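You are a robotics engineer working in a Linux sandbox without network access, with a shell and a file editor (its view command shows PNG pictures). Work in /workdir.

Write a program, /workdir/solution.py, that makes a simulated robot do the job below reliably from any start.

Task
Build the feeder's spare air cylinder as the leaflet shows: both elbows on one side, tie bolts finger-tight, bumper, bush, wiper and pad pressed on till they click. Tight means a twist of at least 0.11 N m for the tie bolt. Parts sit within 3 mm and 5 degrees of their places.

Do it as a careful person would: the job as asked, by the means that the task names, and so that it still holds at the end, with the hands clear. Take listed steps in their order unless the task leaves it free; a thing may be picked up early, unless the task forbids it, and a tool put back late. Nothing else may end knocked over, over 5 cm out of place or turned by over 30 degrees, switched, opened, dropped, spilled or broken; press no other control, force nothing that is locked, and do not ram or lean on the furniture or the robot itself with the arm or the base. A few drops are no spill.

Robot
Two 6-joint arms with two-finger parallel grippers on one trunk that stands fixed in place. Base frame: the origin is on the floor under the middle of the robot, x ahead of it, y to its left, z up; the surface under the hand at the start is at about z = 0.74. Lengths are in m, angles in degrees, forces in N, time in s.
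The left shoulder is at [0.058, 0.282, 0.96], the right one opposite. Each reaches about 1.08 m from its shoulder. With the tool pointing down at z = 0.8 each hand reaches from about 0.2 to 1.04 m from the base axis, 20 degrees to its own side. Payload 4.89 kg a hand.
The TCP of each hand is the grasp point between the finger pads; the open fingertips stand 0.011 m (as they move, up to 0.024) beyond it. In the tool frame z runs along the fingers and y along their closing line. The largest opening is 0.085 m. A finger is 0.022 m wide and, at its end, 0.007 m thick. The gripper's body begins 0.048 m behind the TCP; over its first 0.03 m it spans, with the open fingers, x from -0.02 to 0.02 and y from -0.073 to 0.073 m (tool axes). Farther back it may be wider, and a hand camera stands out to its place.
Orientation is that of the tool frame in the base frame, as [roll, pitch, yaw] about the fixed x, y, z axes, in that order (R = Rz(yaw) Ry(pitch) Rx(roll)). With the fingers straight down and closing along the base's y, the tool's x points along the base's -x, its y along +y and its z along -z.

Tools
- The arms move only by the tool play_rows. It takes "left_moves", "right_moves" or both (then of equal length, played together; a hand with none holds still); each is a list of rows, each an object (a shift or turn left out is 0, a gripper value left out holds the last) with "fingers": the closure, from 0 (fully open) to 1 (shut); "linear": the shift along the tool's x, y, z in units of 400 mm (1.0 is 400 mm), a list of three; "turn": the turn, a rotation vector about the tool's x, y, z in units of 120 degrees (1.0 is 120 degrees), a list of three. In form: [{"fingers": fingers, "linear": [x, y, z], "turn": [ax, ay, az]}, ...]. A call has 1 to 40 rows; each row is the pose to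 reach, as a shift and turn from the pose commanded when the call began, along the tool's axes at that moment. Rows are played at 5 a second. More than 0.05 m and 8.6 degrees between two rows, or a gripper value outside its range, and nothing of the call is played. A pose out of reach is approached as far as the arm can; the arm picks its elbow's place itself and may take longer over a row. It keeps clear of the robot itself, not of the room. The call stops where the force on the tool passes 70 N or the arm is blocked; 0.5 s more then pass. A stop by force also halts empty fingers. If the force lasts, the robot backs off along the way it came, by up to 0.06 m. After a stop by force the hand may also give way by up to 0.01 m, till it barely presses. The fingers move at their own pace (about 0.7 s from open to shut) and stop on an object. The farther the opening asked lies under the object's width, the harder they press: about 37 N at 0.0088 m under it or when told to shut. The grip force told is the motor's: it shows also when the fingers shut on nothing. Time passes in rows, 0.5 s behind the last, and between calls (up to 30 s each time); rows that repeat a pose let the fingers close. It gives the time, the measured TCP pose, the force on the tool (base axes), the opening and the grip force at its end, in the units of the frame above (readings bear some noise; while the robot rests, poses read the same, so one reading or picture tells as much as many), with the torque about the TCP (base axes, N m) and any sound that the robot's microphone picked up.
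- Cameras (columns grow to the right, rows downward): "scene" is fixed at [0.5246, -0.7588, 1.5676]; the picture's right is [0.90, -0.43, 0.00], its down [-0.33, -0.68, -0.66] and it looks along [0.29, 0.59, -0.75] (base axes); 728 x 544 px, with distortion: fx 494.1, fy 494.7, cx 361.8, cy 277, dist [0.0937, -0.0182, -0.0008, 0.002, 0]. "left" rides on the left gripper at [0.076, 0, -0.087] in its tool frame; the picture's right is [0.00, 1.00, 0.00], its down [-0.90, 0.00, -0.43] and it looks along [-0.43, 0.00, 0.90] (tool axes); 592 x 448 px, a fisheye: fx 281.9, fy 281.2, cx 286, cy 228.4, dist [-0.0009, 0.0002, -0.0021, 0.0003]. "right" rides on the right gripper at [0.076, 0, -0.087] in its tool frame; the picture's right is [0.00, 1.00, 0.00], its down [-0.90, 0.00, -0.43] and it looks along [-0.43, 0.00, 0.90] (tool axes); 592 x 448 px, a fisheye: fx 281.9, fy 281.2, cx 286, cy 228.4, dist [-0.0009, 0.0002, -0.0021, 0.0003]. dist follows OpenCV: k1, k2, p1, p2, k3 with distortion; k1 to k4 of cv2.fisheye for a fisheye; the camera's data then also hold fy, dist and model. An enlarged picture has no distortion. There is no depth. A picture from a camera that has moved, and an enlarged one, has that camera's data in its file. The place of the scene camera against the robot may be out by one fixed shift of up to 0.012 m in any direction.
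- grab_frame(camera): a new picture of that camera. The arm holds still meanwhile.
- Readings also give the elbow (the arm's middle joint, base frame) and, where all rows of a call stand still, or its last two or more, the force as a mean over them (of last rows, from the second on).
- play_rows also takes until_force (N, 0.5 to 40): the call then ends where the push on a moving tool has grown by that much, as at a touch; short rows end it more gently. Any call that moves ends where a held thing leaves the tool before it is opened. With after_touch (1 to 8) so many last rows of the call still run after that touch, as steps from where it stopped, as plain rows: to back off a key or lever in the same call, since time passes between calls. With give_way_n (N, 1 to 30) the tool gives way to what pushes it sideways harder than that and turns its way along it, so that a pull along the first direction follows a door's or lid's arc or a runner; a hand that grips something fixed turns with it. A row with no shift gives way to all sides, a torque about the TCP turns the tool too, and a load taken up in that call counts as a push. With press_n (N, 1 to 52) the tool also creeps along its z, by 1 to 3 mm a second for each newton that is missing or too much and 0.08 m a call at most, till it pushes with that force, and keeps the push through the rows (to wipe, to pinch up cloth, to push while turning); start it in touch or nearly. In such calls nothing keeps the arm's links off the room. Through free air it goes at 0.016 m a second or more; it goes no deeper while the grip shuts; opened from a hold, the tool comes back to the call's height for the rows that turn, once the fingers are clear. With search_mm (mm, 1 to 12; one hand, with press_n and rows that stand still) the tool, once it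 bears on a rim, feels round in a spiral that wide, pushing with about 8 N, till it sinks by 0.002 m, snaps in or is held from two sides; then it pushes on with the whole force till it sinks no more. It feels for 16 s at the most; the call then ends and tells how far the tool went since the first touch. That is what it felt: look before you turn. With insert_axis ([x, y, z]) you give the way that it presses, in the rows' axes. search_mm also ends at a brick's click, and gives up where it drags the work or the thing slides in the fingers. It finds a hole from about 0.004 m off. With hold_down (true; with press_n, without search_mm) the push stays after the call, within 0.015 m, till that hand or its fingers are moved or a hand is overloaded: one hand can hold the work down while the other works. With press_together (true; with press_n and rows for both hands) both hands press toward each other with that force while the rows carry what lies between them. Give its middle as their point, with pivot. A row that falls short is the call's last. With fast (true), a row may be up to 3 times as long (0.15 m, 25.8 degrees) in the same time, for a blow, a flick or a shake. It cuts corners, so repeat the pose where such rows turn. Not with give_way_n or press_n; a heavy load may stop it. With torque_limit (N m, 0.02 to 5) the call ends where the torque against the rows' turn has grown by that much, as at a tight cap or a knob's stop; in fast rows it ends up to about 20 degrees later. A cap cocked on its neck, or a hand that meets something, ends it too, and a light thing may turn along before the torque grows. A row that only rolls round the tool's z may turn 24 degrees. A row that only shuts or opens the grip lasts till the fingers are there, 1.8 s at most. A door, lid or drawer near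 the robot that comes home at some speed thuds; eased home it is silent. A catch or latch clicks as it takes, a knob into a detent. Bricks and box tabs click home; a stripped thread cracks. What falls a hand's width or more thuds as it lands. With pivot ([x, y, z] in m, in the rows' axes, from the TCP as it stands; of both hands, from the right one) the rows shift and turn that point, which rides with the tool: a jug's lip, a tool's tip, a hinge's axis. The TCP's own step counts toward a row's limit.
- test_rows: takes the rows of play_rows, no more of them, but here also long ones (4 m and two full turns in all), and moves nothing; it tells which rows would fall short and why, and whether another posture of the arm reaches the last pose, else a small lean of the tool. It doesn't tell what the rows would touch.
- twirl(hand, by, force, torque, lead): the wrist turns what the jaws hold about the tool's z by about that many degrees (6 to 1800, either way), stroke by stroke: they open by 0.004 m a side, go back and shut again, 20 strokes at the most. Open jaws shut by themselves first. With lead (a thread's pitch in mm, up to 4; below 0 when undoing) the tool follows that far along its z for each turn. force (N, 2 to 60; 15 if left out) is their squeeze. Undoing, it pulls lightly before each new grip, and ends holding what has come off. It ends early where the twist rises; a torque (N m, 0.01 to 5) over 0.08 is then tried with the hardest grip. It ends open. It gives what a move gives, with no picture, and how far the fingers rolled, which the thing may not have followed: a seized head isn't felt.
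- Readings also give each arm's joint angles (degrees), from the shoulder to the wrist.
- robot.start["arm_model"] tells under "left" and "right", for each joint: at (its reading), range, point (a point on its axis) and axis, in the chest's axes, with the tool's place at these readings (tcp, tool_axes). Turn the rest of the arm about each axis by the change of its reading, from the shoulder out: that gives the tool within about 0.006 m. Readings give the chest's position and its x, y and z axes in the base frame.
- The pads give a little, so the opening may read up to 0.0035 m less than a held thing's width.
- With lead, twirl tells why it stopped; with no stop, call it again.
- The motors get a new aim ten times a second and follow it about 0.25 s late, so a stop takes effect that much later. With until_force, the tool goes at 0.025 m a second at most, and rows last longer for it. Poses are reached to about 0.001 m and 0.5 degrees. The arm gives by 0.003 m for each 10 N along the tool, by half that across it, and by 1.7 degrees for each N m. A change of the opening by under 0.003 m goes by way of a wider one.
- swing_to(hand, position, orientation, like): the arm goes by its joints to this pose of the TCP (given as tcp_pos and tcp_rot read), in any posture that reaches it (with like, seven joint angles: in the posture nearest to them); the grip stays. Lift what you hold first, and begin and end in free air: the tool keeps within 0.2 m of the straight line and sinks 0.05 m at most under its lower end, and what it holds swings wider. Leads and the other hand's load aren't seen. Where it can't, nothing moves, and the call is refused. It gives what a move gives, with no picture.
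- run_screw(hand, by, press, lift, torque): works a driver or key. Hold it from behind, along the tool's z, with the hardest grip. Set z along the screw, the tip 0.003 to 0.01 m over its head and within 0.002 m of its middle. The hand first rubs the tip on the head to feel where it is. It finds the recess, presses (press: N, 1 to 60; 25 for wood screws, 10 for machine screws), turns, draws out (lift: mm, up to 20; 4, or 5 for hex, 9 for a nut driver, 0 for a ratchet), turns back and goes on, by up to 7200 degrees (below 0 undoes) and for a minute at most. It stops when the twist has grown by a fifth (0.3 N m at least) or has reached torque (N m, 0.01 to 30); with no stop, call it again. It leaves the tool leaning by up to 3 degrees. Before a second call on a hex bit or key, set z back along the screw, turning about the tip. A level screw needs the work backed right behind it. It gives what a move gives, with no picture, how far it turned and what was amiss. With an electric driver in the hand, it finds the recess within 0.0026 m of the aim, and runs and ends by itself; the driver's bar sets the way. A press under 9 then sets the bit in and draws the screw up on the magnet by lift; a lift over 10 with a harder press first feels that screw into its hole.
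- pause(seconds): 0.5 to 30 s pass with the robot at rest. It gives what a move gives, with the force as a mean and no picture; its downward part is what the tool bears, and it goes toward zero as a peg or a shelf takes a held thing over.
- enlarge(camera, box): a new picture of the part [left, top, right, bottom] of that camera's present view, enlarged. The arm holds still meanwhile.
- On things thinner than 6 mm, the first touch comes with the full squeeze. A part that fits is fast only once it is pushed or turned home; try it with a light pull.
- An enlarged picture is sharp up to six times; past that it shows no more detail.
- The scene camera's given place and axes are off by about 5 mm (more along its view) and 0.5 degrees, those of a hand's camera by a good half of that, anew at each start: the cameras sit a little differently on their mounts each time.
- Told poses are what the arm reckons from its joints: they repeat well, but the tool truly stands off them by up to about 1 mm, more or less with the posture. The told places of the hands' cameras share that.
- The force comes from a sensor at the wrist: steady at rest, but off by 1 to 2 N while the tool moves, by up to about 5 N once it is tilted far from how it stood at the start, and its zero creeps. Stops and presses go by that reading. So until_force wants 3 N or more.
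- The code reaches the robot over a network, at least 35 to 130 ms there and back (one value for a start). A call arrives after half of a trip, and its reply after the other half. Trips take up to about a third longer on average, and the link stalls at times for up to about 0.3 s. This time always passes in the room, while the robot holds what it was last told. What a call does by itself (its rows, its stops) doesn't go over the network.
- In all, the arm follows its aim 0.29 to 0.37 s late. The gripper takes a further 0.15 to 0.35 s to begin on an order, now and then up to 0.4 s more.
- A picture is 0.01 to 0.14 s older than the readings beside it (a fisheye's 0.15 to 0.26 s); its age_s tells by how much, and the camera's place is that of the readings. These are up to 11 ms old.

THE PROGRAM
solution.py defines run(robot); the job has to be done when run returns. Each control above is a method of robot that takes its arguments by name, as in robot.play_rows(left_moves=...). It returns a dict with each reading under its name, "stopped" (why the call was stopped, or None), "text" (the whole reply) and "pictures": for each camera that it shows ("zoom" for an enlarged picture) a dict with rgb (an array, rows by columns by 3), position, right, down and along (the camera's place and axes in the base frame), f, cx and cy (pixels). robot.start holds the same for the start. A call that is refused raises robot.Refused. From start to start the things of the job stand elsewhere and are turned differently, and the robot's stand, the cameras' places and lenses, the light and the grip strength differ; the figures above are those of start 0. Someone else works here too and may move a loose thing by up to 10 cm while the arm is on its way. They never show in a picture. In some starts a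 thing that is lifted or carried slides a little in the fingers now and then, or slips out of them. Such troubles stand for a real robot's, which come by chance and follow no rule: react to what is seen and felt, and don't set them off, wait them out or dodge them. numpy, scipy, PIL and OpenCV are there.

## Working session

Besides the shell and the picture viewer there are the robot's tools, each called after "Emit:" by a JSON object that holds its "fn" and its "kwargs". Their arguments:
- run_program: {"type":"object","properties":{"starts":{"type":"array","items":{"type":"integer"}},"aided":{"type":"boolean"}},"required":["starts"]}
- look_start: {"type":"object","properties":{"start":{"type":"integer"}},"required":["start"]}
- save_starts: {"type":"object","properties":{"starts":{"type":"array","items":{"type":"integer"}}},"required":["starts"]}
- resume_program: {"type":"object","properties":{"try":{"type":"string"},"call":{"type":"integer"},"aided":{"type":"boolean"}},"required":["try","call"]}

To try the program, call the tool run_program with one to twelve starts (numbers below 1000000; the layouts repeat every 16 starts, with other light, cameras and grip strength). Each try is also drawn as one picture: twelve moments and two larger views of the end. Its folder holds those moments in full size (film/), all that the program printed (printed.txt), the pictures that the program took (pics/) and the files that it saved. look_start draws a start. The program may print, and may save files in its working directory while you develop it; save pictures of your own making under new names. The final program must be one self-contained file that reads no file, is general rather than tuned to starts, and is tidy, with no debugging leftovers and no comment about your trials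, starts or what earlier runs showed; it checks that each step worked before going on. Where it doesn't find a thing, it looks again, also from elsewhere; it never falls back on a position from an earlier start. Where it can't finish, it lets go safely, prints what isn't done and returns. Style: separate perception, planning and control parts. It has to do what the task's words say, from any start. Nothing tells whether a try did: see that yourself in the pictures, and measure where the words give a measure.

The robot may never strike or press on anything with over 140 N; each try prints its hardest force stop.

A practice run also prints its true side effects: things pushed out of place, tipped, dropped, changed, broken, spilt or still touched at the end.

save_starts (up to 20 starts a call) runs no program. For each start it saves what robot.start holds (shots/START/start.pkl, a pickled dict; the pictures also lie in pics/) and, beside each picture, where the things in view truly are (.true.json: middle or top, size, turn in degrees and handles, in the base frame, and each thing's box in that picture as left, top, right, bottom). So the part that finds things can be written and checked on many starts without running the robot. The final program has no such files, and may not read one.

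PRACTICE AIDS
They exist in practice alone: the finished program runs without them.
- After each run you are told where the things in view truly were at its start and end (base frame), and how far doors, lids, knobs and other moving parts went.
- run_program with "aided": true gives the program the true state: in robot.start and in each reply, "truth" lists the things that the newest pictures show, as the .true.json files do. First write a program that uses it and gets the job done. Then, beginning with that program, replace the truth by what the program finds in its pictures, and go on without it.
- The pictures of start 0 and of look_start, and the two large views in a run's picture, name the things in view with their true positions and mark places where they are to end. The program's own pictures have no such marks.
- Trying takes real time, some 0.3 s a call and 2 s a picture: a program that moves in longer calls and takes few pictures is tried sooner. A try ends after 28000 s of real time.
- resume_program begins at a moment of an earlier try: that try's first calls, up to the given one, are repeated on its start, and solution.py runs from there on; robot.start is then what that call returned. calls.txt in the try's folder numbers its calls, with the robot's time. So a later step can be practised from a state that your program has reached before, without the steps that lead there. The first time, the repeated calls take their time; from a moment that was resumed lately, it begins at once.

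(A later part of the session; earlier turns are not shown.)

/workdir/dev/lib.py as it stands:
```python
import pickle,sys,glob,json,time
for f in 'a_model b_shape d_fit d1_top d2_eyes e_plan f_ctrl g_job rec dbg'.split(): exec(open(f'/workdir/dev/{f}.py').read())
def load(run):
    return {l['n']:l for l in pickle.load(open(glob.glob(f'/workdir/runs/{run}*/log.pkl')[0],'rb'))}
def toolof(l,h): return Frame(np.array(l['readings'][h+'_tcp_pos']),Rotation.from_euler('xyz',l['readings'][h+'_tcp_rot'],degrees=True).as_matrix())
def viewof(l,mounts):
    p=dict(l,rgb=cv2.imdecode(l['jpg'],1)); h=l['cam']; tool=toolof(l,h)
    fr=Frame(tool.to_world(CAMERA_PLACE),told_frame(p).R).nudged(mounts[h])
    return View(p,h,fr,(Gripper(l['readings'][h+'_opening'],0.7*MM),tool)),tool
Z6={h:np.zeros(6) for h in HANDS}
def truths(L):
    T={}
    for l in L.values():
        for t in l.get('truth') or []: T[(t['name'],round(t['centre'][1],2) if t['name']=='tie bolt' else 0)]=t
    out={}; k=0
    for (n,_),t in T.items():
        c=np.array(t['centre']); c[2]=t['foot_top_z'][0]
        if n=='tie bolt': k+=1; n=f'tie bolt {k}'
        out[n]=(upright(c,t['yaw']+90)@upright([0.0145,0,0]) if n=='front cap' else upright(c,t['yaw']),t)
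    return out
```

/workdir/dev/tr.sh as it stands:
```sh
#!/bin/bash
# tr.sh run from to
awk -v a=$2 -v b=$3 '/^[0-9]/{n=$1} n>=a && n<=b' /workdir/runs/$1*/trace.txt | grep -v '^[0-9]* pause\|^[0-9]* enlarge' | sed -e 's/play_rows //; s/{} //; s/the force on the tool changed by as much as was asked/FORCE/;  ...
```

```bash
cd /workdir && dev/tr.sh 028_start27 920 985 200 | grep -v "grab_frame" | sed -e 's/ t=[0-9.]*//; s/ T\[[^]]*\]//' | cut -c1-190
```

```text
920 r n=12 [0.581, -0.228, 1.0902] [179.9, 0.0, -179.8] F[0.9, 1.0, -0.3] o=0.0208 g=0.0 
923 r n=1 [0.5809, -0.2283, 1.0903] [179.9, 0.0, -179.8] F[0.6, 1.3, -0.2] o=0.0429 g=0.0 
924 r n=10 [0.6014, -0.2288, 0.8211] [179.9, 0.0, -179.7] F[1.1, 1.0, -0.3] o=0.0429 g=0.0 
## [926]  seen flanged bush r [ 0. -0.  0.] d=[0.22 1.18 2.22] r=[-0.47 -0.72 -0.05] 0.81 ([0.603, -0.228, 0.754], 0.74, 0)
927 r n=1 [0.6016, -0.2273, 0.8031] [-179.7, 0.6, -179.8] F[1.0, 0.9, -0.2] o=0.0429 g=0.1 
928 {'uf': 4.5} r n=4 [0.6016, -0.2276, 0.7876] [-179.7, 0.7, -179.8] F[0.7, 1.4, -0.3] o=0.0429 g=0.1 
929 r n=1 [0.6016, -0.2276, 0.7877] [-179.7, 0.7, -179.9] F[1.3, 1.0, -0.3] o=0.0284 g=38.1 
930 r n=4 [0.602, -0.2276, 0.8221] [-179.7, 0.7, 180.0] F[1.2, 1.1, -2.1] o=0.0284 g=37.9 
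931 r n=14 [0.6245, -0.0391, 1.0401] [-180.0, -0.2, 180.0] F[1.2, 1.4, -0.8] o=0.0284 g=37.7 
## [933]  hand [-0. -0. -0.] d=[ 0.32  0.48 -0.1 ] r=[ 0.9  -0.12  0.  ] 0.83
934 r n=1 [0.6244, -0.0394, 1.0264] [-179.3, 0.0, 180.0] F[1.2, 0.8, -0.8] o=0.0284 g=37.4 
935 {'uf': 7} r n=15 [0.6241, -0.0395, 0.9586] [-179.3, 0.0, 180.0] F[0.0, 1.4, -1.1] o=0.0284 g=37.8 heard: snap | stopped in row 15: FORCE
## [935]   peck [0. 0.] d=[-0.59  0.01  1.8 ] r=[ 0.02 -0.15 -0.08] [0.0, 1.4, -1.1] 1
936 r n=1 [0.6251, -0.0396, 0.9592] [-179.3, 0.0, 180.0] F[1.1, 1.1, -0.4] o=0.037 g=0.1 
937 r n=2 [0.6245, -0.0397, 0.9883] [-179.3, 0.0, 180.0] F[1.4, 1.4, -0.8] o=0.037 g=0.1 
## [939]  placed d=[-0.89 -0.1   3.31] r=[-0.   -1.81  0.02] 0.86 clicks 1 ([0.625, -0.04, 0.926], 0.911, 0)
## [939] PRINT Trying again: the flanged bush does not sit right.
940 r n=1 [0.6245, -0.0397, 0.9883] [-179.3, 0.0, 180.0] F[1.4, 0.8, -0.8] o=0.0429 g=0.1 
941 r n=6 [0.6228, -0.0393, 0.9957] [-179.8, 1.9, -180.0] F[0.8, 1.0, -0.4] o=0.0429 g=0.0 
## [943]  seen flanged bush r [ 0.  2. -0.] d=[ 0.19  1.02 -0.95] r=[ 2.79  0.86 -0.22] 0.89 ([0.625, -0.04, 0.926], 0.911, 0)
944 r n=2 [0.6242, -0.0412, 0.975] [177.3, 1.1, 179.9] F[1.0, 1.2, -0.3] o=0.0429 g=0.2 
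945 {'uf': 4.5} r n=4 [0.6242, -0.0413, 0.9585] [177.3, 1.1, 179.9] F[1.4, 0.9, -0.5] o=0.0429 g=0.1 
946 r n=1 [0.6243, -0.0409, 0.9587] [177.3, 1.1, 179.9] F[1.4, 0.8, -0.4] o=0.0287 g=37.9 
947 r n=1 [0.6246, -0.04, 0.9589] [179.6, -0.2, 179.9] F[-3.1, -1.2, 0.0] o=0.0284 g=37.8 
948 {'uf': 7} r n=2 [0.6246, -0.04, 0.9589] [179.7, -0.1, 179.9] F[0.8, 1.4, -0.2] o=0.0284 g=37.2 stopped in row 2: FORCE
949 {'press_n': 10} r n=6 [0.6245, -0.0399, 0.9588] [179.9, 0.1, 179.9] F[-5.4, -1.5, 10.9] o=0.0284 g=37.2 
## [949]   peck [0. 0.] d=[-1.26 -0.14  2.41] r=[ 0.19  0.05 -0.19] [-5.4, -1.5, 10.9] 0
950 {'press_n': 10} r n=6 [0.6245, -0.0399, 0.9588] [179.9, 0.2, 179.9] F[-5.2, -1.4, 10.7] o=0.0284 g=37.5 
951 {'press_n': 14} r n=6 [0.6245, -0.0399, 0.9588] [180.0, 0.2, 179.9] F[-5.9, -1.8, 14.6] o=0.0284 g=37.8 
952 {'press_n': 19} r n=6 [0.625, -0.0399, 0.958] [-179.9, 0.4, 179.9] F[-6.3, -1.9, 16.7] o=0.0284 g=38.5 
953 {'press_n': 25} r n=6 [0.6257, -0.04, 0.9547] [-180.0, 0.6, 180.0] F[-4.1, -1.5, 24.3] o=0.0284 g=37.9 
954 {'press_n': 32} r n=6 [0.6258, -0.04, 0.9546] [-180.0, 0.6, 179.9] F[-5.4, -2.3, 32.4] o=0.0284 g=37.8 
955 r n=6 [0.6267, -0.0392, 1.0247] [-179.9, -0.2, 179.9] F[1.2, 0.5, -1.0] o=0.0284 g=37.7 heard: pop
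## [955] PRINT Trying again: the hand did not arrive (out of reach).
956 r n=7 [0.6252, -0.0405, 0.9939] [177.6, 0.9, 179.9] F[1.6, 0.5, -1.5] o=0.0284 g=38.4 
957 {'uf': 7} r n=14 [0.6249, -0.041, 0.9555] [177.7, 1.0, 179.9] F[2.3, 0.6, 1.7] o=0.0284 g=37.8 
958 r n=1 [0.6247, -0.0408, 0.9542] [177.7, 1.0, 179.9] F[1.3, 0.6, -0.2] o=0.037 g=0.1 
959 r n=2 [0.6251, -0.0407, 0.9905] [177.7, 1.0, 179.9] F[0.9, 0.8, -0.9] o=0.037 g=0.2 
960 r n=1 [0.6249, -0.0407, 0.9902] [177.7, 1.0, 179.9] F[1.2, 0.8, -0.7] o=0.0429 g=0.2 
961 r n=6 [0.6247, -0.0407, 0.9908] [177.7, 1.0, 179.9] F[1.2, 1.1, -0.5] o=0.0429 g=0.0 
## [963]  seen flanged bush r [-0.  1.  2.] d=[ 0.07 -1.03  3.69] r=[-3.72 -0.08  0.1 ] 0.91 ([0.625, -0.04, 0.927], 0.912, 0)
964 r n=1 [0.6243, -0.0386, 0.9743] [-179.1, 0.9, 179.9] F[1.0, 0.9, -0.3] o=0.0429 g=0.1 
965 {'uf': 4.5} r n=4 [0.6237, -0.0394, 0.959] [-178.6, 0.6, 179.9] F[0.9, 1.2, -0.2] o=0.0429 g=0.0 
966 r n=1 [0.6238, -0.0393, 0.9592] [-178.6, 0.6, 179.9] F[0.8, 1.1, -0.5] o=0.0284 g=38.0 
967 r n=1 [0.6247, -0.0398, 0.9594] [-179.9, -0.4, 179.9] F[0.4, 0.9, 0.1] o=0.0284 g=37.9 
968 {'uf': 7} r n=2 [0.6241, -0.0399, 0.9579] [-179.7, -0.3, -180.0] F[1.5, 1.9, -0.1] o=0.0284 g=37.7 heard: snap | stopped in row 2: FORCE
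## [968]   peck [0. 0.] d=[-0.54 -0.46  1.46] r=[-0.23 -0.02  0.01] [1.5, 1.9, -0.1] 1
969 r n=1 [0.6241, -0.0399, 0.9579] [-179.7, -0.3, -180.0] F[1.3, 1.4, -0.6] o=0.037 g=0.1 
970 r n=2 [0.6246, -0.04, 0.9874] [-179.7, -0.3, -180.0] F[1.6, 0.8, -0.9] o=0.037 g=0.1 
## [972]  placed d=[-0.09 -0.11  1.8 ] r=[-0.23 -0.66 -0.01] 0.77 clicks 1 ([0.625, -0.04, 0.926], 0.911, 0)
973 r n=18 [0.3605, -0.4804, 1.0993] [180.0, -0.1, 180.0] F[0.9, 1.2, -0.4] o=0.037 g=0.1 
974 l n=10 [0.5981, 0.16, 1.09] [179.8, 0.1, 180.0] F[-1.4, -0.1, 0.3] o=0.0208 g=0.1 
977 l n=1 [0.5981, 0.16, 1.09] [179.8, 0.1, 180.0] F[-1.4, -0.4, -0.6] o=0.0429 g=0.1 
978 l n=12 [0.6191, 0.1611, 0.8177] [179.8, 0.0, 165.0] F[-1.1, 0.2, -0.6] o=0.0429 g=0.0 
## [980]  seen blue wiper l [-15.  -0.   0.] d=[0.44 1.31 0.  ] r=[ 0.   -0.   -0.03] 0.98 ([0.619, 0.162, 0.762], 0.758, 0)
981 l n=2 [0.6187, 0.1621, 0.7982] [179.8, 0.0, 165.0] F[-1.4, 0.2, 0.1] o=0.0429 g=0.2 
982 {'uf': 4.5} l n=4 [0.6188, 0.1622, 0.7836] [179.8, 0.0, 165.0] F[-0.9, 0.0, -0.2] o=0.0429 g=0.1 
983 l n=1 [0.6188, 0.1622, 0.7836] [179.8, 0.0, 165.0] F[-1.4, 0.3, -0.5] o=0.0287 g=37.7 
984 l n=4 [0.6189, 0.1624, 0.8187] [179.8, 0.0, 165.0] F[-0.9, 0.0, -0.6] o=0.0287 g=38.2 
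985 l n=14 [0.6258, -0.0398, 1.0217] [179.9, -0.1, 179.7] F[-0.8, -0.2, -0.2] o=0.0287 g=37.9 
```

```bash
cd /workdir && dev/tr.sh 028_start27 986 1022 200 | grep -v "grab_frame" | sed -e 's/ t=[0-9.]*//; s/ T\[[^]]*\]//' | cut -c1-190; grep -h "pop" runs/0*/trace.txt | grep -v "^##" | sed -e 's/ t=[0-9.]*//; s/ T\[[^]]*\]//' | cut -c1-170 | head -20
```

```text
## [987]  hand [-0. -0.  0.] d=[ 0.6  -0.03 -0.1 ] r=[-0.73 -0.45 -0.  ] 1.0
988 l n=1 [0.6255, -0.0395, 1.0075] [179.6, -0.5, -179.8] F[-1.5, -0.4, -0.3] o=0.0287 g=37.3 
989 {'uf': 7} l n=10 [0.6254, -0.0394, 0.9652] [179.6, -0.6, -179.8] F[-1.4, 0.3, -0.2] o=0.0287 g=37.5 heard: snap, pop | stopped in row 10: FORCE
990 {'press_n': 10} l n=6 [0.6253, -0.0398, 0.965] [179.2, -0.5, 179.7] F[-2.2, 3.1, 11.0] o=0.0287 g=38.6 
## [990]   peck [0. 0.] d=[ 0.29  0.26 -0.91] r=[-0.03 -0.12 -0.26] [-2.2, 3.1, 11.0] 0
991 {'press_n': 10} l n=6 [0.6254, -0.0398, 0.965] [179.2, -0.6, 179.7] F[-3.0, 1.1, 9.0] o=0.0287 g=38.0 
992 {'press_n': 14} l n=6 [0.6254, -0.0398, 0.965] [179.2, -0.6, 179.7] F[-3.7, 1.6, 15.2] o=0.0287 g=37.6 
993 {'press_n': 19} l n=6 [0.6254, -0.0398, 0.965] [179.2, -0.5, 179.7] F[-4.2, 2.1, 19.2] o=0.0287 g=38.1 
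994 {'press_n': 25} l n=6 [0.6254, -0.0398, 0.965] [179.3, -0.5, 179.7] F[-5.0, 2.8, 24.8] o=0.0287 g=38.3 
995 {'press_n': 32} l n=6 [0.626, -0.0395, 0.9617] [179.4, -0.2, 179.8] F[-3.0, 4.2, 32.1] o=0.0287 g=37.4 heard: snap
996 l n=1 [0.6265, -0.0399, 0.9631] [179.4, -0.2, 179.8] F[-1.3, -0.3, -1.0] o=0.037 g=0.0 heard: pop
997 l n=2 [0.6247, -0.04, 0.9731] [179.1, -0.6, 179.8] F[-1.2, -0.5, -0.9] o=0.037 g=0.0 
## [999]  placed d=[-0.3   0.33  1.91] r=[-0.07 -0.1   0.  ] 0.92 clicks 0 ([0.625, -0.04, 0.945], 0.941, 0)
## [999] PRINT Trying again: the blue wiper has come loose.
1000 l n=17 [0.3586, 0.2994, 1.1005] [-179.9, 0.0, -179.8] F[-0.9, -0.3, -0.9] o=0.037 g=0.1 
1001 r n=1 [0.3608, -0.4803, 1.0996] [180.0, -0.1, 180.0] F[1.4, 1.1, -0.4] o=0.0429 g=0.1 
1002 r n=18 [0.625, -0.0396, 0.9993] [180.0, -0.2, 180.0] F[1.3, 1.1, -0.4] o=0.0429 g=0.0 
## [1004]  seen blue wiper r [-0. -0.  0.] d=[ 0.01 -0.22  2.57] r=[-0.01 -0.05  0.01] 0.94 ([0.625, -0.04, 0.945], 0.941, 0)
1005 r n=1 [0.6258, -0.0402, 0.9814] [180.0, -0.2, 180.0] F[1.0, 1.1, -0.1] o=0.0429 g=0.0 
1006 {'uf': 4.5} r n=4 [0.6253, -0.04, 0.968] [180.0, -0.1, 180.0] F[1.4, 0.8, -0.1] o=0.0429 g=0.1 
1007 r n=1 [0.6254, -0.0401, 0.968] [180.0, -0.1, 180.0] F[1.2, 1.0, 0.1] o=0.0287 g=38.2 
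1008 r n=1 [0.6254, -0.0401, 0.968] [180.0, -0.1, 180.0] F[1.5, 1.1, -0.1] o=0.0287 g=37.8 
1009 {'uf': 7} r n=2 [0.6254, -0.0399, 0.9668] [-179.9, -0.1, -179.9] F[0.9, 1.0, 0.4] o=0.0287 g=37.7 heard: snap | stopped in row 2: FORCE
## [1009]   peck [0. 0.] d=[ 0.01 -0.3   1.37] r=[-0.11 -0.05  0.11] [0.9, 1.0, 0.4] 1
1010 r n=1 [0.6254, -0.0399, 0.9668] [-179.9, -0.1, 180.0] F[1.4, 0.6, -0.5] o=0.0373 g=0.1 
1011 r n=2 [0.6252, -0.04, 0.9951] [-179.9, -0.1, -179.9] F[1.3, 1.2, -0.8] o=0.0373 g=0.1 
## [1013]  placed d=[-0.09 -0.12  1.07] r=[-0.1  -0.26  0.  ] 0.95 clicks 1 ([0.625, -0.04, 0.944], 0.94, 0)
1014 r n=13 [0.4501, -0.2804, 1.0899] [-179.9, -0.1, 180.0] F[1.5, 0.9, -0.4] o=0.0373 g=0.0 
1017 r n=1 [0.4503, -0.2803, 1.0899] [-179.9, -0.1, 180.0] F[1.3, 0.7, -0.4] o=0.0545 g=0.1 
1018 r n=10 [0.4491, -0.2804, 0.8125] [180.0, 0.0, 180.0] F[1.2, 0.9, 0.3] o=0.0545 g=0.0 
## [1020]  seen red pusher pad r [-0.  0. -0.] d=[0.76 0.32 1.44] r=[-0.03 -0.01 -0.05] 1.0 ([0.45, -0.28, 0.751], 0.74, 0)
1021 r n=1 [0.4501, -0.2801, 0.7942] [-180.0, 0.1, 180.0] F[1.0, 0.8, -0.2] o=0.0545 g=0.0 
1022 {'uf': 4.5} r n=6 [0.4503, -0.2799, 0.7734] [-180.0, 0.1, 180.0] F[0.8, 1.2, -0.1] o=0.0545 g=0.0 
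127 play_rows {} l n=1 [0.6175, -0.0408, 0.8461] [-179.7, 46.5, -179.3] F[-0.8, -0.9, -1.0] o=0.0476 g=0.0 heard: pop
955 play_rows {} r n=6 [0.6267, -0.0392, 1.0247] [-179.9, -0.2, 179.9] F[1.2, 0.5, -1.0] o=0.0284 g=37.7 heard: pop
989 play_rows {'until_force': 7} l n=10 [0.6254, -0.0394, 0.9652] [179.6, -0.6, -179.8] F[-1.4, 0.3, -0.2] o=0.0287 g=37.5 heard: snap, pop | stopped in row 10 (left hand
996 play_rows {} l n=1 [0.6265, -0.0399, 0.9631] [179.4, -0.2, 179.8] F[-1.3, -0.3, -1.0] o=0.037 g=0.0 heard: pop
```

```bash
cd /workdir && grep -H "twirl" runs/0*/trace.txt | cut -c1-420 | head -12; cat runs/028_start29/calls.txt | sed -n '555,570p' | cut -c1-200; grep -n "tighten" runs/028_start29/trace.txt
```

```text
runs/024_start11/trace.txt:449 twirl {'hand': 'right', 'by': 64, 'lead': 1.0, 'torque': 0.14} r n=0 t=820.3 [0.6488, -0.0645, 0.9602] [-180.0, 0.1, 103.0] F[-1.0, 0.5, -0.2] T[-0.06, -0.13, -0.01] o=0.0228 g=0.0 fingers rolled: 64.0 | strokes: 2
runs/024_start11/trace.txt:451 twirl {'hand': 'right', 'by': 64, 'lead': 1.0, 'torque': 0.14} r n=0 t=831.3 [0.649, -0.0642, 0.9601] [-180.0, 0.1, 103.2] F[-0.8, 0.4, 0.2] T[-0.06, -0.12, -0.01] o=0.0228 g=0.1 fingers rolled: 64.0 | strokes: 2
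runs/024_start11/trace.txt:453 twirl {'hand': 'right', 'by': 64, 'lead': 1.0, 'torque': 0.14} r n=0 t=841.9 [0.6489, -0.0645, 0.9602] [179.9, -0.3, 103.1] F[-1.0, 0.1, -0.3] T[-0.02, -0.14, -0.02] o=0.0228 g=0.1 fingers rolled: 64.0 | strokes: 2
runs/024_start11/trace.txt:456 twirl {'hand': 'right', 'by': 64, 'lead': 1.0, 'torque': 0.14} r n=0 t=853.1 [0.6487, -0.0643, 0.9601] [179.9, 0.1, 103.2] F[-0.7, 0.5, -0.2] T[-0.09, -0.11, 0.0] o=0.0228 g=0.0 fingers rolled: 64.0 | strokes: 2
runs/024_start11/trace.txt:458 twirl {'hand': 'right', 'by': 64, 'lead': 1.0, 'torque': 0.14} r n=0 t=863.8 [0.6488, -0.0649, 0.961] [-180.0, -0.1, 102.9] F[-0.7, 0.1, -0.5] T[-0.02, -0.11, -0.01] o=0.0228 g=0.1 fingers rolled: 64.0 | strokes: 2
runs/024_start11/trace.txt:460 twirl {'hand': 'right', 'by': 64, 'lead': 1.0, 'torque': 0.14} r n=0 t=874.4 [0.6486, -0.0643, 0.9598] [-180.0, -0.1, 103.3] F[-0.7, 0.3, -0.2] T[-0.03, -0.1, 0.0] o=0.0228 g=0.0 fingers rolled: 64.0 | strokes: 2
runs/024_start11/trace.txt:462 twirl {'hand': 'right', 'by': 64, 'lead': 1.0, 'torque': 0.14} r n=0 t=885.4 [0.6488, -0.0647, 0.9597] [-179.9, 0.0, 102.8] F[-0.9, 0.0, -0.5] T[0.0, -0.13, -0.02] o=0.0228 g=0.1 fingers rolled: 64.0 | strokes: 2
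runs/024_start11/trace.txt:464 twirl {'hand': 'right', 'by': 64, 'lead': 1.0, 'torque': 0.14} r n=0 t=896.4 [0.6487, -0.0641, 0.9595] [-179.9, 0.0, 103.4] F[-1.3, 0.1, -0.2] T[-0.01, -0.17, -0.02] o=0.0228 g=0.1 fingers rolled: 64.0 | strokes: 2
runs/024_start11/trace.txt:466 twirl {'hand': 'right', 'by': 64, 'lead': 1.0, 'torque': 0.14} r n=0 t=907.3 [0.6491, -0.0649, 0.9598] [-180.0, 0.0, 102.9] F[-1.1, 0.2, -0.2] T[-0.02, -0.15, -0.02] o=0.0228 g=0.0 fingers rolled: 64.0 | strokes: 2
runs/024_start11/trace.txt:468 twirl {'hand': 'right', 'by': 64, 'lead': 1.0, 'torque': 0.14} r n=0 t=918.0 [0.6489, -0.0642, 0.9592] [179.9, 0.0, 103.2] F[-0.7, 0.5, -0.3] T[-0.05, -0.1, -0.02] o=0.0228 g=0.1 fingers rolled: 64.0 | strokes: 2
runs/024_start11/trace.txt:470 twirl {'hand': 'right', 'by': 64, 'lead': 1.0, 'torque': 0.14} r n=0 t=928.7 [0.6488, -0.0646, 0.9598] [179.9, 0.0, 103.1] F[-1.0, 0.2, -0.5] T[-0.01, -0.14, -0.01] o=0.0228 g=0.0 fingers rolled: 64.0 | strokes: 2
runs/024_start11/trace.txt:473 twirl {'hand': 'right', 'by': 64, 'lead': 1.0, 'torque': 0.14} r n=0 t=939.4 [0.6488, -0.0643, 0.9595] [-179.9, 0.1, 102.9] F[-1.1, 0.2, 0.1] T[-0.04, -0.17, -0.01] o=0.0228 g=0.0 fingers rolled: 64.0 | strokes: 2
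555 1098.1 s pause
556 1098.2 s enlarge
557 1103.0 s play_rows
558 1104.3 s play_rows
559 1105.3 s play_rows
560 1111.7 s play_rows
561 1113.0 s play_rows
562 1114.1 s play_rows
563 1115.2 s pause
564 1115.3 s enlarge
565 1116.9 s play_rows
566 1121.4 s play_rows
567 1123.3 s play_rows
568 1124.6 s play_rows
569 1126.3 s play_rows
570 1127.6 s play_rows
818:## [722]  tighten tie bolt 1 r False calls 158
945:## [848]  tighten tie bolt 2 r False calls 126
1105:## [1007]  tighten tie bolt 3 l False calls 158
1264:## [1165]  tighten tie bolt 4 l False calls 158
```

```bash
cd /workdir && grep -H "twirl" runs/0*/trace.txt | sed -e 's/ t=[0-9.]*//' | cut -c1-520 | tail -n +22 | tail -8; python3 - <<'E'
import re
for r in ('028_start29','028_start27'):
    out=[];prev=None
    for l in open(f'/workdir/runs/{r}/trace.txt'):
        if 'tighten' in l: print(r,l.strip()); print(' '.join(out)); out=[]
        m=re.search(r' T\[([^]]*)\]',l)
        if not m: continue
        tz=float(m.group(1).split(',')[2])
        if 'torque_limit' in l: out.append(f"{int(round((tz)*100))}"+('*' if 'stopped' in l else ''))
E
grep -c . runs/028_start29/printed.txt; ls runs/028_start29; python3 - <<'E'
import pickle
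for n in range(0,36):
    s=pickle.load(open(f'/workdir/shots/{n}/start.pkl','rb'))
    if n==0: print([k for k in s])
E
```

```text
runs/024_start11/trace.txt:518 twirl {'hand': 'right', 'by': 64, 'lead': 1.0, 'torque': 0.24000000000000002} r n=0 [0.649, -0.0644, 0.9582] [-179.9, 0.1, 103.4] F[-1.0, 0.2, -0.5] T[-0.02, -0.15, -0.01] o=0.0228 g=0.0 fingers rolled: 64.0 | strokes: 2
runs/024_start11/trace.txt:520 twirl {'hand': 'right', 'by': 64, 'lead': 1.0, 'torque': 0.24000000000000002} r n=0 [0.649, -0.0646, 0.9581] [-179.9, -0.1, 102.8] F[-1.3, 0.0, -0.7] T[-0.02, -0.19, -0.01] o=0.0228 g=0.0 fingers rolled: 64.0 | strokes: 2
runs/024_start11/trace.txt:522 twirl {'hand': 'right', 'by': 64, 'lead': 1.0, 'torque': 0.24000000000000002} r n=0 [0.6488, -0.064, 0.9586] [179.9, 0.0, 103.1] F[-1.5, 0.3, -0.1] T[-0.05, -0.22, -0.01] o=0.0228 g=0.0 fingers rolled: 64.0 | strokes: 2
runs/024_start11/trace.txt:525 twirl {'hand': 'right', 'by': 64, 'lead': 1.0, 'torque': 0.24000000000000002} r n=0 [0.6489, -0.0644, 0.9584] [-179.9, 0.0, 103.4] F[-1.4, 0.2, -0.5] T[-0.05, -0.21, -0.01] o=0.0228 g=0.1 fingers rolled: 64.0 | strokes: 2
runs/024_start11/trace.txt:527 twirl {'hand': 'right', 'by': 64, 'lead': 1.0, 'torque': 0.24000000000000002} r n=0 [0.6489, -0.0646, 0.9583] [179.9, -0.1, 103.1] F[-1.9, 0.3, -0.5] T[-0.04, -0.29, 0.01] o=0.0228 g=0.1 fingers rolled: 64.0 | strokes: 2
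runs/024_start11/trace.txt:529 twirl {'hand': 'right', 'by': 64, 'lead': 1.0, 'torque': 0.24000000000000002} r n=0 [0.6488, -0.0639, 0.9581] [-180.0, 0.0, 102.8] F[-1.1, 0.2, -0.6] T[-0.02, -0.18, 0.0] o=0.0228 g=0.2 fingers rolled: 64.0 | strokes: 2
runs/024_start11/trace.txt:531 twirl {'hand': 'right', 'by': 64, 'lead': 1.0, 'torque': 0.24000000000000002} r n=0 [0.6486, -0.0647, 0.9584] [179.8, 0.2, 103.3] F[-1.1, 0.2, -1.0] T[-0.05, -0.16, 0.0] o=0.0228 g=0.0 fingers rolled: 64.0 | strokes: 2
runs/024_start11/trace.txt:533 twirl {'hand': 'right', 'by': 64, 'lead': 1.0, 'torque': 0.24000000000000002} r n=0 [0.6487, -0.0646, 0.9582] [-179.8, -0.1, 103.2] F[-1.5, -0.1, -0.7] T[0.02, -0.23, -0.01] o=0.0228 g=0.1 fingers rolled: 64.0 | strokes: 2
028_start29 ## [722]  tighten tie bolt 1 r False calls 158
-1 1 1 1 1 0 3 1 1 0 0 0 0 1 1 1 0 0 -1 -3 1 -2 -1 6 2 6 5 6 5 10 8 8 6 9 9 6 9 7
028_start29 ## [848]  tighten tie bolt 2 r False calls 126
0 1 1 -2 -2 3 0 -1 1 3 1 3 2 0 2 1 1 -1 -2 1 0 -2 3 5 10 10 10 10 8 7
028_start29 ## [1007]  tighten tie bolt 3 l False calls 158
1 0 1 -1 1 0 1 -1 0 1 1 -1 1 0 2 0 1 -1 -2 0 0 -2 -1 0 4 2 6 3 3 5 6 8 6 7 6 7 6 4
028_start29 ## [1165]  tighten tie bolt 4 l False calls 158
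2 2 0 1 -1 0 0 1 -1 0 0 1 -1 -1 -1 1 1 0 -1 -2 1 -1 0 3 4 5 3 4 6 7 7 7 9 8 7 7 8 9
028_start27 ## [579]  tighten tie bolt 1 r True calls 114
1 3 1 2 3 2 3 0 0 0 1 0 4 0 2 1 0 1 1 2 2 0 4 6 -5* -9* 3*
028_start27 ## [689]  tighten tie bolt 2 r True calls 110
1 1 2 0 2 0 -1 -1 2 1 1 2 3 2 1 2 1 1 3 -1 0 -1 2 7 -8* -12*
028_start27 ## [804]  tighten tie bolt 3 l True calls 114
2 2 0 2 0 1 1 0 0 -1 2 2 3 0 1 -1 1 0 -1 0 1 2 1 1 -12* -10* -5*
028_start27 ## [918]  tighten tie bolt 4 l True calls 114
-1 0 0 2 2 3 1 2 1 0 0 2 1 0 2 3 3 2 3 2 0 0 2 4 -9* -7* -10*
6
calls.txt
film
film.png
log.pkl
map.pkl
map2.pkl
map3.pkl
map4.pkl
map5.pkl
map6.pkl
map7.pkl
map8.pkl
pics
printed.txt
solution.py
trace.txt
['stopped', 'text', 't', 'left_tcp_pos', 'left_tcp_rot', 'left_force', 'left_torque', 'left_opening', 'left_finger_force', 'left_joint angles', 'left_elbow', 'right_tcp_pos', 'right_tcp_rot', 'right_force', 'right_torque', 'right_opening', 'right_finger_force', 'right_joint angles', 'right_elbow', 'chest position', 'chest axes', 'pictures', 'arm_model']
```

```bash
cd /workdir && for d in runs/0*; do if [ -f $d/trace.txt ]; then echo -n "$(basename $d):$(grep -o 'g=[0-9.]*' $d/trace.txt | cut -c3- | sort -n | tail -1) "; fi; done
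```

```text
007_start11:30.4 008_start11:30.2 009_start11:30.1 010_start11:6.0 011_start11:29.9 011_start27:38.1 011_start43:41.2 011_start59:25.1 012_start0:36.6 012_start11:30.3 013_start0:36.7 013_start11:29.7 014_start0:36.8 014_start11:30.2 015_start0:37.3 015_start11:30.0 015_start27:37.7 016_start11:0.1 017_start11:29.8 018_start11:24.1 019_start0:30.0 019_start11:22.3 020_start0:37.2 020_start11:29.9 021_start11:30.5 022_start11:30.6 023_start11:30.3 024_start11:30.5 025_start11:30.4 027_start16:0.1 027_start17:0.2 027_start18:0.2 027_start19:0.1 027_start20:0.2 027_start21:0.2 027_start22:0.1 027_start23:0.1 027_start24:0.1 027_start25:0.2 027_start26:0.1 027_start30:0.2 028_start27:38.6 028_start28:23.6 028_start29:21.7 028_start31:39.4 
```

```bash
cd /workdir && python3 - <<'E'
exec(open('dev/lib.py').read())
for r in ('028_start29','028_start27'):
    L=load(r)
    ns=sorted(L)
    a=[n for n in ns if n<(565 if '29' in r else 467)][-1]; b=[n for n in ns if n>(1241 if '29' in r else 938)][0]
    for n in (a,b):
        print(r,n,[ (t['centre'],t['yaw']) for t in L[n]['truth'] if 'tie bolt'==t['name']])
    print([t for t in L[b]['truth'] if 'tie bolt'==t['name']][0])
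E
dev/tr.sh 028_start29 564 572 200 | cut -c1-150;  dev/tr.sh 028_start27 548 560 200 | cut -c1-150; cat dev/e3.py
```

```text
028_start29 564 [([0.649, 0.084, 0.864], -102.0), ([0.601, 0.036, 0.864], -56.0), ([0.649, 0.036, 0.864], -145.0), ([0.601, 0.084, 0.864], -130.0)]
028_start29 1242 [([0.649, 0.084, 0.86], -128.0), ([0.601, 0.036, 0.86], -59.0), ([0.649, 0.036, 0.86], -168.0), ([0.601, 0.084, 0.86], -147.0)]
{'name': 'tie bolt', 'centre': [0.649, 0.084, 0.86], 'size': [0.015, 0.015, 0.17], 'yaw': -128.0, 'tilt': 0, 'foot_top_z': [0.775, 0.945]}
028_start27 465 [([0.649, -0.016, 0.864], 4.0), ([0.601, -0.064, 0.864], 19.0), ([0.649, -0.064, 0.864], -97.0), ([0.601, -0.016, 0.864], -101.0)]
028_start27 939 [([0.649, -0.016, 0.86], -13.0), ([0.601, -0.064, 0.86], 8.0), ([0.649, -0.064, 0.86], -118.0), ([0.601, -0.016, 0.86], -118.0)]
{'name': 'tie bolt', 'centre': [0.649, -0.016, 0.86], 'size': [0.015, 0.015, 0.17], 'yaw': -13.0, 'tilt': 0, 'foot_top_z': [0.775, 0.945]}
## [564]  placed d=[ 0.07  0.3  -0.2 ] r=[0.12 0.02 0.  ] 0.91 clicks 0
565 r n=1 t=1116.9 [0.6006, 0.0844, 0.9965] [179.9, 0.6, 134.9] F[-0.5, 0.2, -0.6] T[-0.02, -0.06, -0.01] o=0.0288 g=0.2 
566 r n=18 t=1121.4 [0.649, 0.0843, 0.9795] [-179.8, -0.1, -134.9] F[-1.0, 0.2, 0.3] T[-0.02, -0.16, 0.01] o=0.0288 g=0.1 
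567 {'uf': 4.5} r n=6 t=1123.3 [0.6489, 0.0843, 0.9593] [-179.8, -0.1, -134.9] F[-0.6, 0.4, -0.1] T[-0.05, -0.07, -0.01] o=0.0288 g=0.1 
568 r n=1 t=1124.6 [0.6489, 0.0843, 0.9592] [-179.8, 0.0, -134.9] F[-0.7, 0.0, 0.1] T[-0.01, -0.09, 0.0] o=0.0209 g=0.0 
569 r n=5 t=1126.3 [0.6489, 0.0845, 0.9599] [-179.8, 0.0, -105.0] F[-0.5, -0.2, -0.2] T[0.02, -0.08, -0.02] o=0.0209 g=0.1 
570 r n=1 t=1127.6 [0.6489, 0.0845, 0.9599] [-179.8, 0.0, -105.1] F[-0.3, -0.1, -0.2] T[0.02, -0.07, -0.01] o=0.0149 g=19.9 
571 {'torque_limit': 0.135} r n=9 t=1130.1 [0.649, 0.0845, 0.9597] [-179.9, 0.0, -165.3] F[1.8, 2.4, -0.5] T[0.02, -0.12, -0.01] o=0.0149 g=21.1 
572 r n=1 t=1131.4 [0.6489, 0.0845, 0.9597] [-179.9, 0.0, -165.3] F[-0.5, 0.0, -0.4] T[0.0, -0.09, -0.02] o=0.0209 g=0.1 
548 {'torque_limit': 0.135} r n=9 t=1119.7 [0.65, -0.0159, 0.9591] [180.0, 0.1, -165.0] F[3.2, -0.4, -1.2] T[-0.15, 0.0, 0.02] o=0.0149 g=37.8 
549 r n=1 t=1121.0 [0.6488, -0.0155, 0.9593] [-179.9, 0.1, -165.0] F[0.4, 1.4, -1.0] T[-0.19, 0.05, 0.0] o=0.0208 g=0.0 
550 r n=9 t=1123.6 [0.6492, -0.0153, 0.9599] [180.0, 0.1, -105.0] F[0.0, 0.4, -1.2] T[-0.02, 0.0, 0.01] o=0.0208 g=0.0 
551 r n=1 t=1124.9 [0.6496, -0.0155, 0.9599] [180.0, 0.1, -105.0] F[2.4, 0.0, -1.0] T[-0.06, -0.04, 0.0] o=0.0149 g=37.6 
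552 {'torque_limit': 0.135} r n=9 t=1127.4 [0.65, -0.016, 0.9595] [-179.9, 0.2, -165.0] F[3.8, -0.4, -0.8] T[-0.14, 0.06, 0.02] o=0.0149 g=38.0 
553 r n=1 t=1128.7 [0.649, -0.0156, 0.9596] [-179.9, 0.2, -165.0] F[-0.1, 0.8, -1.2] T[-0.1, -0.01, 0.01] o=0.0208 g=0.0 
554 r n=9 t=1131.2 [0.6491, -0.0153, 0.9591] [179.8, -0.1, -104.9] F[0.1, 1.0, -1.0] T[-0.14, 0.02, -0.01] o=0.0208 g=0.1 
555 r n=1 t=1132.6 [0.6495, -0.0155, 0.9591] [179.9, -0.1, -104.9] F[2.1, 0.7, -1.0] T[-0.16, 0.0, -0.02] o=0.0149 g=38.3 
556 {'torque_limit': 0.135} r n=9 t=1135.1 [0.6502, -0.0161, 0.9591] [179.9, -0.1, -165.0] F[3.4, -0.8, -0.9] T[-0.09, -0.04, 0.0] o=0.0149 g=38.3 
557 r n=1 t=1136.8 [0.6502, -0.0161, 0.9591] [179.9, -0.1, -165.0] F[-0.1, 0.8, -0.8] T[-0.11, -0.01, -0.01] o=0.0208 g=0.1 
558 r n=9 t=1139.3 [0.649, -0.0153, 0.96] [179.8, 0.0, -104.9] F[-0.2, 0.6, -1.2] T[-0.07, -0.03, 0.0] o=0.0208 g=0.1 
559 r n=1 t=1140.6 [0.6493, -0.0153, 0.96] [179.8, 0.0, -105.0] F[1.4, 0.7, -1.3] T[-0.13, 0.0, 0.02] o=0.0149 g=38.0 
560 {'torque_limit': 0.135} r n=9 t=1143.2 [0.6501, -0.0161, 0.9599] [-179.9, 0.2, -165.1] F[3.6, -0.5, -1.0] T[-0.1, 0.01, 0.04] o=0.0149 g=38.4 
def run(robot):
    b = Bot(robot)
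    F = np.array([0.626,-0.04,0.78])
    T = {t['name']:np.array(t['centre']) for t in robot.start['truth']}
    def go(h, pt, d, yaw, tilt, z, tag, zmin=0.97):
        R = ori(yaw, tilt)
        while (np.array(pt) - R @ (CAMP + CAMA*d))[2] < zmin: d += 0.005
        p0,R0 = b.pose(h)
        y0 = np.degrees(np.arctan2(-R0[0,1],R0[1,1]))
        if abs(y0-yaw)>150: b.move(h, None, ori((y0+yaw)/2,0))
        b.aim(h, pt, d, yaw, tilt)
        b.call('pause', seconds=0.6)
        b.zoom(h, z=min(6,z*d/0.25), tag=tag)
    b.move('left', [0.42,0.33,1.1], ori(0))
    for h in ('right','left'):
        for yaw,tilt,d in ((0,0,.25),(0,-25,.25),(60,0,.3),(120,-10,.25),(150,-25,.25),(30,25,.25),(0,25,.25),(-40,20,.25),(-70,-10,.25),(-130,-15,.25),(0,0,.4)):
            go(h, F, d, yaw, tilt, 4, 'fix')
        names = ('black cushion','barrel','front cap','flanged bush','red pusher pad','piston rod','rodtop','tie bolt') if h=='right' else ('white stop tube','green seal','brown sensing ring','orange bumper','blue wiper')
        for n in names:
            pt = T[n].copy() if n!='rodtop' else T['piston rod']+[0,0,0.085]
            if n=='piston rod': pt[2]=0.765
            if n=='barrel': pt[2]=0.83
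            if n=='tie bolt': pt[2]=0.9
            for yaw,tilt in ((0,32),(80,5),(-60,-15)) if h=='right' else ((20,32),(100,5),(-60,-15)):
                go(h, pt, 0.2, yaw, tilt, 6 if n not in('barrel','front cap') else 3.5, n, 0.96)
        b.move(h, [0.42,0.33 if h=='left' else -0.5,1.1], ori(0))
    b.zoom('left', c=(120,120), z=3, tag='off')
    b.zoom('left', c=(286,310), z=3, tag='off')
    b.frame('left')
    for l in b.log[-3:]: print({k:v for k,v in l.items() if k in('along','f','cx','cy','right')}, l['rgb'].shape)
    b.save()
```

```bash
cd /workdir && cat > solution.py <<'E'
import numpy as np
def run(robot):
    def play(rows, **o): return robot.play_rows(right_moves=rows, **o)
    def yaw():
        r=robot.grab_frame(camera='scene')
        return [t['yaw'] for t in r['truth'] if t['name']=='tie bolt'][:1], [t['centre'] for t in r['truth'] if 'fixture' in t['name']]
    last=[robot.start]
    def turn(a,n,lin=(0,0,0),**o):
        r=play([{'turn':[0,0,a*(k+1)/n/120]} for k in range(n)],**o); last[0]=r; return r
    def shift(v): return play([{'linear':[x/400 for x in v]}])
    def back():
        a=last[0]['right_tcp_rot'][2]+105
        if abs(a)>0.5: turn(a,4)
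    def stroke(n,limit,off=None,roll=0,**o):
        back(); r0=play([{'fingers':1.0}])
        if off: r0=shift(off)
        if roll: r0=play([{'turn':[roll/120,0,0]}],pivot=[0,0,0.017])
        if limit: o['torque_limit']=limit
        if off: o['pivot']=[-off[0]/1000,-off[1]/1000,0]
        if roll:
            ax=np.array([0,np.sin(np.radians(roll)),np.cos(np.radians(roll))])
            r=play([{'turn':(ax*60*(k+1)/n/120).tolist()} for k in range(n)],pivot=[0,0,0.017],**o); last[0]=r
            play([{'turn':[-roll/120,0,0]}],pivot=[0,0,0.017])
        else: r=turn(60,n,**o)
        if off: shift([-x for x in off])
        play([{'fingers':1-21/85}])
        return f"{limit}:{'*' if r['stopped'] else ''}{r['right_torque'][2]-r0['right_torque'][2]:.2f}@{-r['right_tcp_rot'][2]-105:.0f}", bool(r['stopped']), r
    def ladder(name,n,**o):
        out=[]
        for lim in (0.07,0.09,0.1,0.11,0.12,0.13,0.15,0.18):
            s,st,r=stroke(n,lim,**o); out.append(s)
            if not st: break
        print(name,' '.join(out),r['right_force'],r['right_tcp_pos'],r['right_opening'],yaw())
    print(yaw())
    ladder('base',9)
    ladder('slow',30)
    shift([0,0,-9]); ladder('shallow',9); shift([0,0,9])
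    ladder('3rows',3)
    s=[stroke(3,None)[0] for _ in range(3)]; print('3rows free',s,yaw())
    try:
        ladder('fast',1,fast=True)
        s=[stroke(1,None,fast=True)[0] for _ in range(3)]; print('fast free',s,yaw())
    except robot.Refused as e: print(e); play([{'fingers':1-21/85}])
    back(); turn(30,3)
    for tq in (0.11,0.14):
        r=robot.twirl(hand='right',by=64,lead=1.0,force=60,torque=tq); last[0]=r
        print('twirl',tq,r['stopped'],[l for l in r['text'].split('\n') if not l.startswith(('left','right','chest'))],yaw())
    ladder('roll2',9,roll=2)
    ladder('y2',9,off=[0,2,0])
    ladder('x2',9,off=[2,0,0])
E
ls runs | tail -5
```

```text
027_start30
028_start27
028_start28
028_start29
028_start31
```

Emit:
{"fn": "resume_program", "kwargs": {"try": "028_start29", "call": 721, "aided": true}}

```text
start 29: the program crashed; ended at 1589 s after 90 calls; force stops 0; side effects: rm piston is still touched; picture: runs/029_start29/film.png
truly, at the start (base frame, m): green seal middle [0.622, 0.469, 0.76], turned -91.0 degrees; black cushion middle [0.822, -0.156, 0.746], turned 60.0 degrees; piston rod middle [0.785, 0.446, 0.833], turned 75.0 degrees; brown sensing ring middle [0.621, 0.389, 0.762], turned -91.0 degrees; white stop tube middle [0.483, 0.349, 0.751], turned -27.0 degrees; barrel middle [0.565, -0.08, 0.795], turned -78.0 degrees; front cap middle [0.598, -0.305, 0.761], turned -53.0 degrees; orange bumper middle [0.62, 0.319, 0.762], turned -91.0 degrees; flanged bush middle [0.59, -0.191, 0.754], turned 0.0 degrees; blue wiper middle [0.619, 0.259, 0.762], turned -91.0 degrees; red pusher pad middle [0.796, -0.306, 0.751], turned 4.0 degrees; tie bolt middle [0.724, -0.078, 0.831], turned -85.0 degrees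; tie bolt middle [0.728, -0.123, 0.831], turned -85.0 degrees; tie bolt middle [0.731, -0.168, 0.831], turned -85.0 degrees; tie bolt middle [0.735, -0.213, 0.831], turned -85.0 degrees; bolt holder middle [0.728, -0.144, 0.765], turned -85.0 degrees
truly, at the end (base frame, m): green seal middle [0.625, 0.06, 0.782], turned 12.0 degrees; black cushion middle [0.625, 0.06, 0.793], turned -76.0 degrees; piston rod middle [0.623, 0.06, 0.884], turned 65.0 degrees; brown sensing ring middle [0.624, 0.06, 0.819], turned -92.0 degrees; white stop tube middle [0.624, 0.059, 0.843], turned -42.0 degrees; barrel middle [0.624, 0.06, 0.84], turned -74.0 degrees; front cap middle [0.61, 0.06, 0.91], turned -90.0 degrees; orange bumper middle [0.624, 0.06, 0.828], turned -62.0 degrees; flanged bush middle [0.59, -0.191, 0.754], turned 0.0 degrees; blue wiper middle [0.619, 0.259, 0.762], turned -91.0 degrees; red pusher pad middle [0.796, -0.306, 0.751], turned 4.0 degrees; tie bolt middle [0.649, 0.084, 0.86], turned -127.0 degrees; tie bolt middle [0.601, 0.036, 0.864], turned -56.0 degrees; tie bolt middle [0.649, 0.036, 0.864], turned -145.0 degrees; tie bolt middle [0.601, 0.084, 0.864], turned -130.0 degrees; leaflet middle [0.915, 0.167, 0.873], turned -82.0 degrees
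([-128.0], [])
base 0.07:*-0.03@12 0.09:*-0.04@12 0.1:0.05@59 [-0.3, 0.5, -0.2] [0.6485, 0.0841, 0.9591] 0.0149 ([-128.0], [])
slow 0.07:*0.00@14 0.09:*-0.04@13 0.1:*-0.01@17 0.11:0.05@60 [-0.8, 0.2, -0.3] [0.6494, 0.0844, 0.9587] 0.0149 ([-130.0], [])
shallow 0.07:0.02@60 [-0.4, 0.6, 1.9] [0.6489, 0.0844, 0.9686] 0.0 ([-130.0], [])
3rows 0.07:*-0.11@2 0.09:*-0.06@13 0.1:*-0.06@17 0.11:*-0.05@14 0.12:*-0.03@14 0.13:*-0.06@16 0.15:0.11@59 [-0.4, 0.1, 0.0] [0.6489, 0.0843, 0.958] 0.0149 ([-124.0], [])
3rows free ['None:0.09@60', 'None:0.06@60', 'None:0.11@60'] ([-127.0], [])
row 1 steps farther than a row can; nothing moved
twirl 0.11 the twist at the wrist rose to the torque asked for ['t: 1579.2', 'fingers rolled: 1.0', 'strokes: 2', 'stopped: the twist at the wrist rose to the torque asked for'] ([-126.0], [])
twirl 0.14 None ['t: 1588.7', 'fingers rolled: 64.0', 'strokes: 2'] ([-127.0], [])
Traceback (most recent call last):
  File "solution.py", line 48, in run
    ladder('roll2',9,roll=2)
    ~~~~~~^^^^^^^^^^^^^^^^^^
  File "solution.py", line 31, in ladder
    s,st,r=stroke(n,lim,**o); out.append(s)
           ~~~~~~^^^^^^^^^^^
  File "solution.py", line 15, in stroke
    back(); r0=play([{'fingers':1.0}])
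    ~~~~^^
  File "solution.py", line 13, in back
    if abs(a)>0.5: turn(a,4)
                   ~~~~^^^^^
  File "solution.py", line 9, in turn
    r=play([{'turn':[0,0,a*(k+1)/n/120]} for k in range(n)],**o); last[0]=r; return r
  File "solution.py", line 3, in play
    def play(rows, **o): return robot.play_rows(right_moves=rows, **o)
                                ~~~~~~~~~~~~~~~^^^^^^^^^^^^^^^^^^^^^^^
Refused: row 1 steps farther than a row can; nothing moved
```

```bash
cd /workdir && cat > dev/x0.py <<'E'
import numpy as np
from scipy.spatial.transform import Rotation as Ro
np.set_printoptions(precision=2,suppress=True)
class X:
    def __init__(s,robot,h='right'):
        s.r=robot; s.h=h; s.last=dict(robot.start)
        s.p0=np.array(s.last[h+'_tcp_pos']); s.R0=Ro.from_euler('xyz',s.last[h+'_tcp_rot'],degrees=True)
        s.p,s.R=s.p0,s.R0
    def get(s,k): return np.array(s.last[s.h+'_'+k])
    def sync(s): s.p=s.get('tcp_pos'); s.R=Ro.from_euler('xyz',s.get('tcp_rot'),degrees=True)
    def pose(s,a,off=(0,0,0),roll=0):
        R=s.R0*Ro.from_euler('z',a,degrees=True); R2=R*Ro.from_euler('x',roll,degrees=True)
        return s.p0+R.apply(np.array(off)/1000+[0,0,0.019])-R2.apply([0,0,0.019]),R2
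    def play(s,poses,**o):
        rows=[{'linear':(s.R.inv().apply(p-s.p)/0.4).tolist(),'turn':((s.R.inv()*R).as_rotvec(degrees=True)/120).tolist()} for p,R in poses]
        r=s.r.play_rows(**{s.h+'_moves':rows},**o); s.last.update(r)
        if r['stopped']: s.sync()
        else: s.p,s.R=poses[-1]
        return r
    def sweep(s,a,b,n,off=(0,0,0),roll=0,hold=0,**o): return s.play([s.pose(x,off,roll) for x in np.linspace(a,b,n+1)[1:]]+[s.pose(b,off,roll)]*hold,**o)
    def fingers(s,o): r=s.r.play_rows(**{s.h+'_moves':[{'fingers':float(np.clip(1-o/85,0,1))}]}); s.last.update(r)
    def ang(s): return (s.R0.inv()*s.R).as_rotvec(degrees=True)[2]
    def wrench(s,n=4):
        w=[]
        for _ in range(n): s.last.update(s.r.pause(seconds=0.5)); w.append(np.r_[s.get('force'),s.get('torque')])
        w=np.mean(w,0); return np.r_[s.R.inv().apply(w[:3]),s.R.inv().apply(w[3:])*100]
    def yaw(s,k=0):
        r=s.r.grab_frame(camera='scene'); t=[t for t in r['truth'] if t['name']=='tie bolt'][k]
        return t['yaw'],t['centre'],t['tilt']
E
cat dev/x0.py > solution.py; cat >> solution.py <<'E'
def run(robot):
    x=X(robot)
    print(x.yaw(),x.wrench())
    def stroke(name,off=(0,0,0),roll=0,n=12,dz=4):
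        base=(0,0,dz); off=np.array(off)+base
        x.sweep(x.ang(),-15,5,base); x.fingers(0)
        x.play([x.pose(-15,off,roll)]); w0=x.wrench(3); o0=x.get('opening')
        r=x.sweep(-15,15,n,off,roll); t=x.get('torque')[2]; w1=x.wrench(3)
        print(name,w0,o0,'->',t,w1,x.get('opening'),x.get('finger_force'),r['stopped'],[l for l in r['text'].split('\n') if 'heard' in l])
        x.play([x.pose(15,base)]); x.fingers(21); print('   ',x.yaw())
    stroke('plain'); stroke('plain')
    stroke('roll2',roll=2); stroke('roll5',roll=5); stroke('roll-5',roll=-5)
    stroke('y2',off=(0,2,0)); stroke('y4',off=(0,4,0)); stroke('y6',off=(0,6,0))
    stroke('plain')
E
```

```text
(no output)
```

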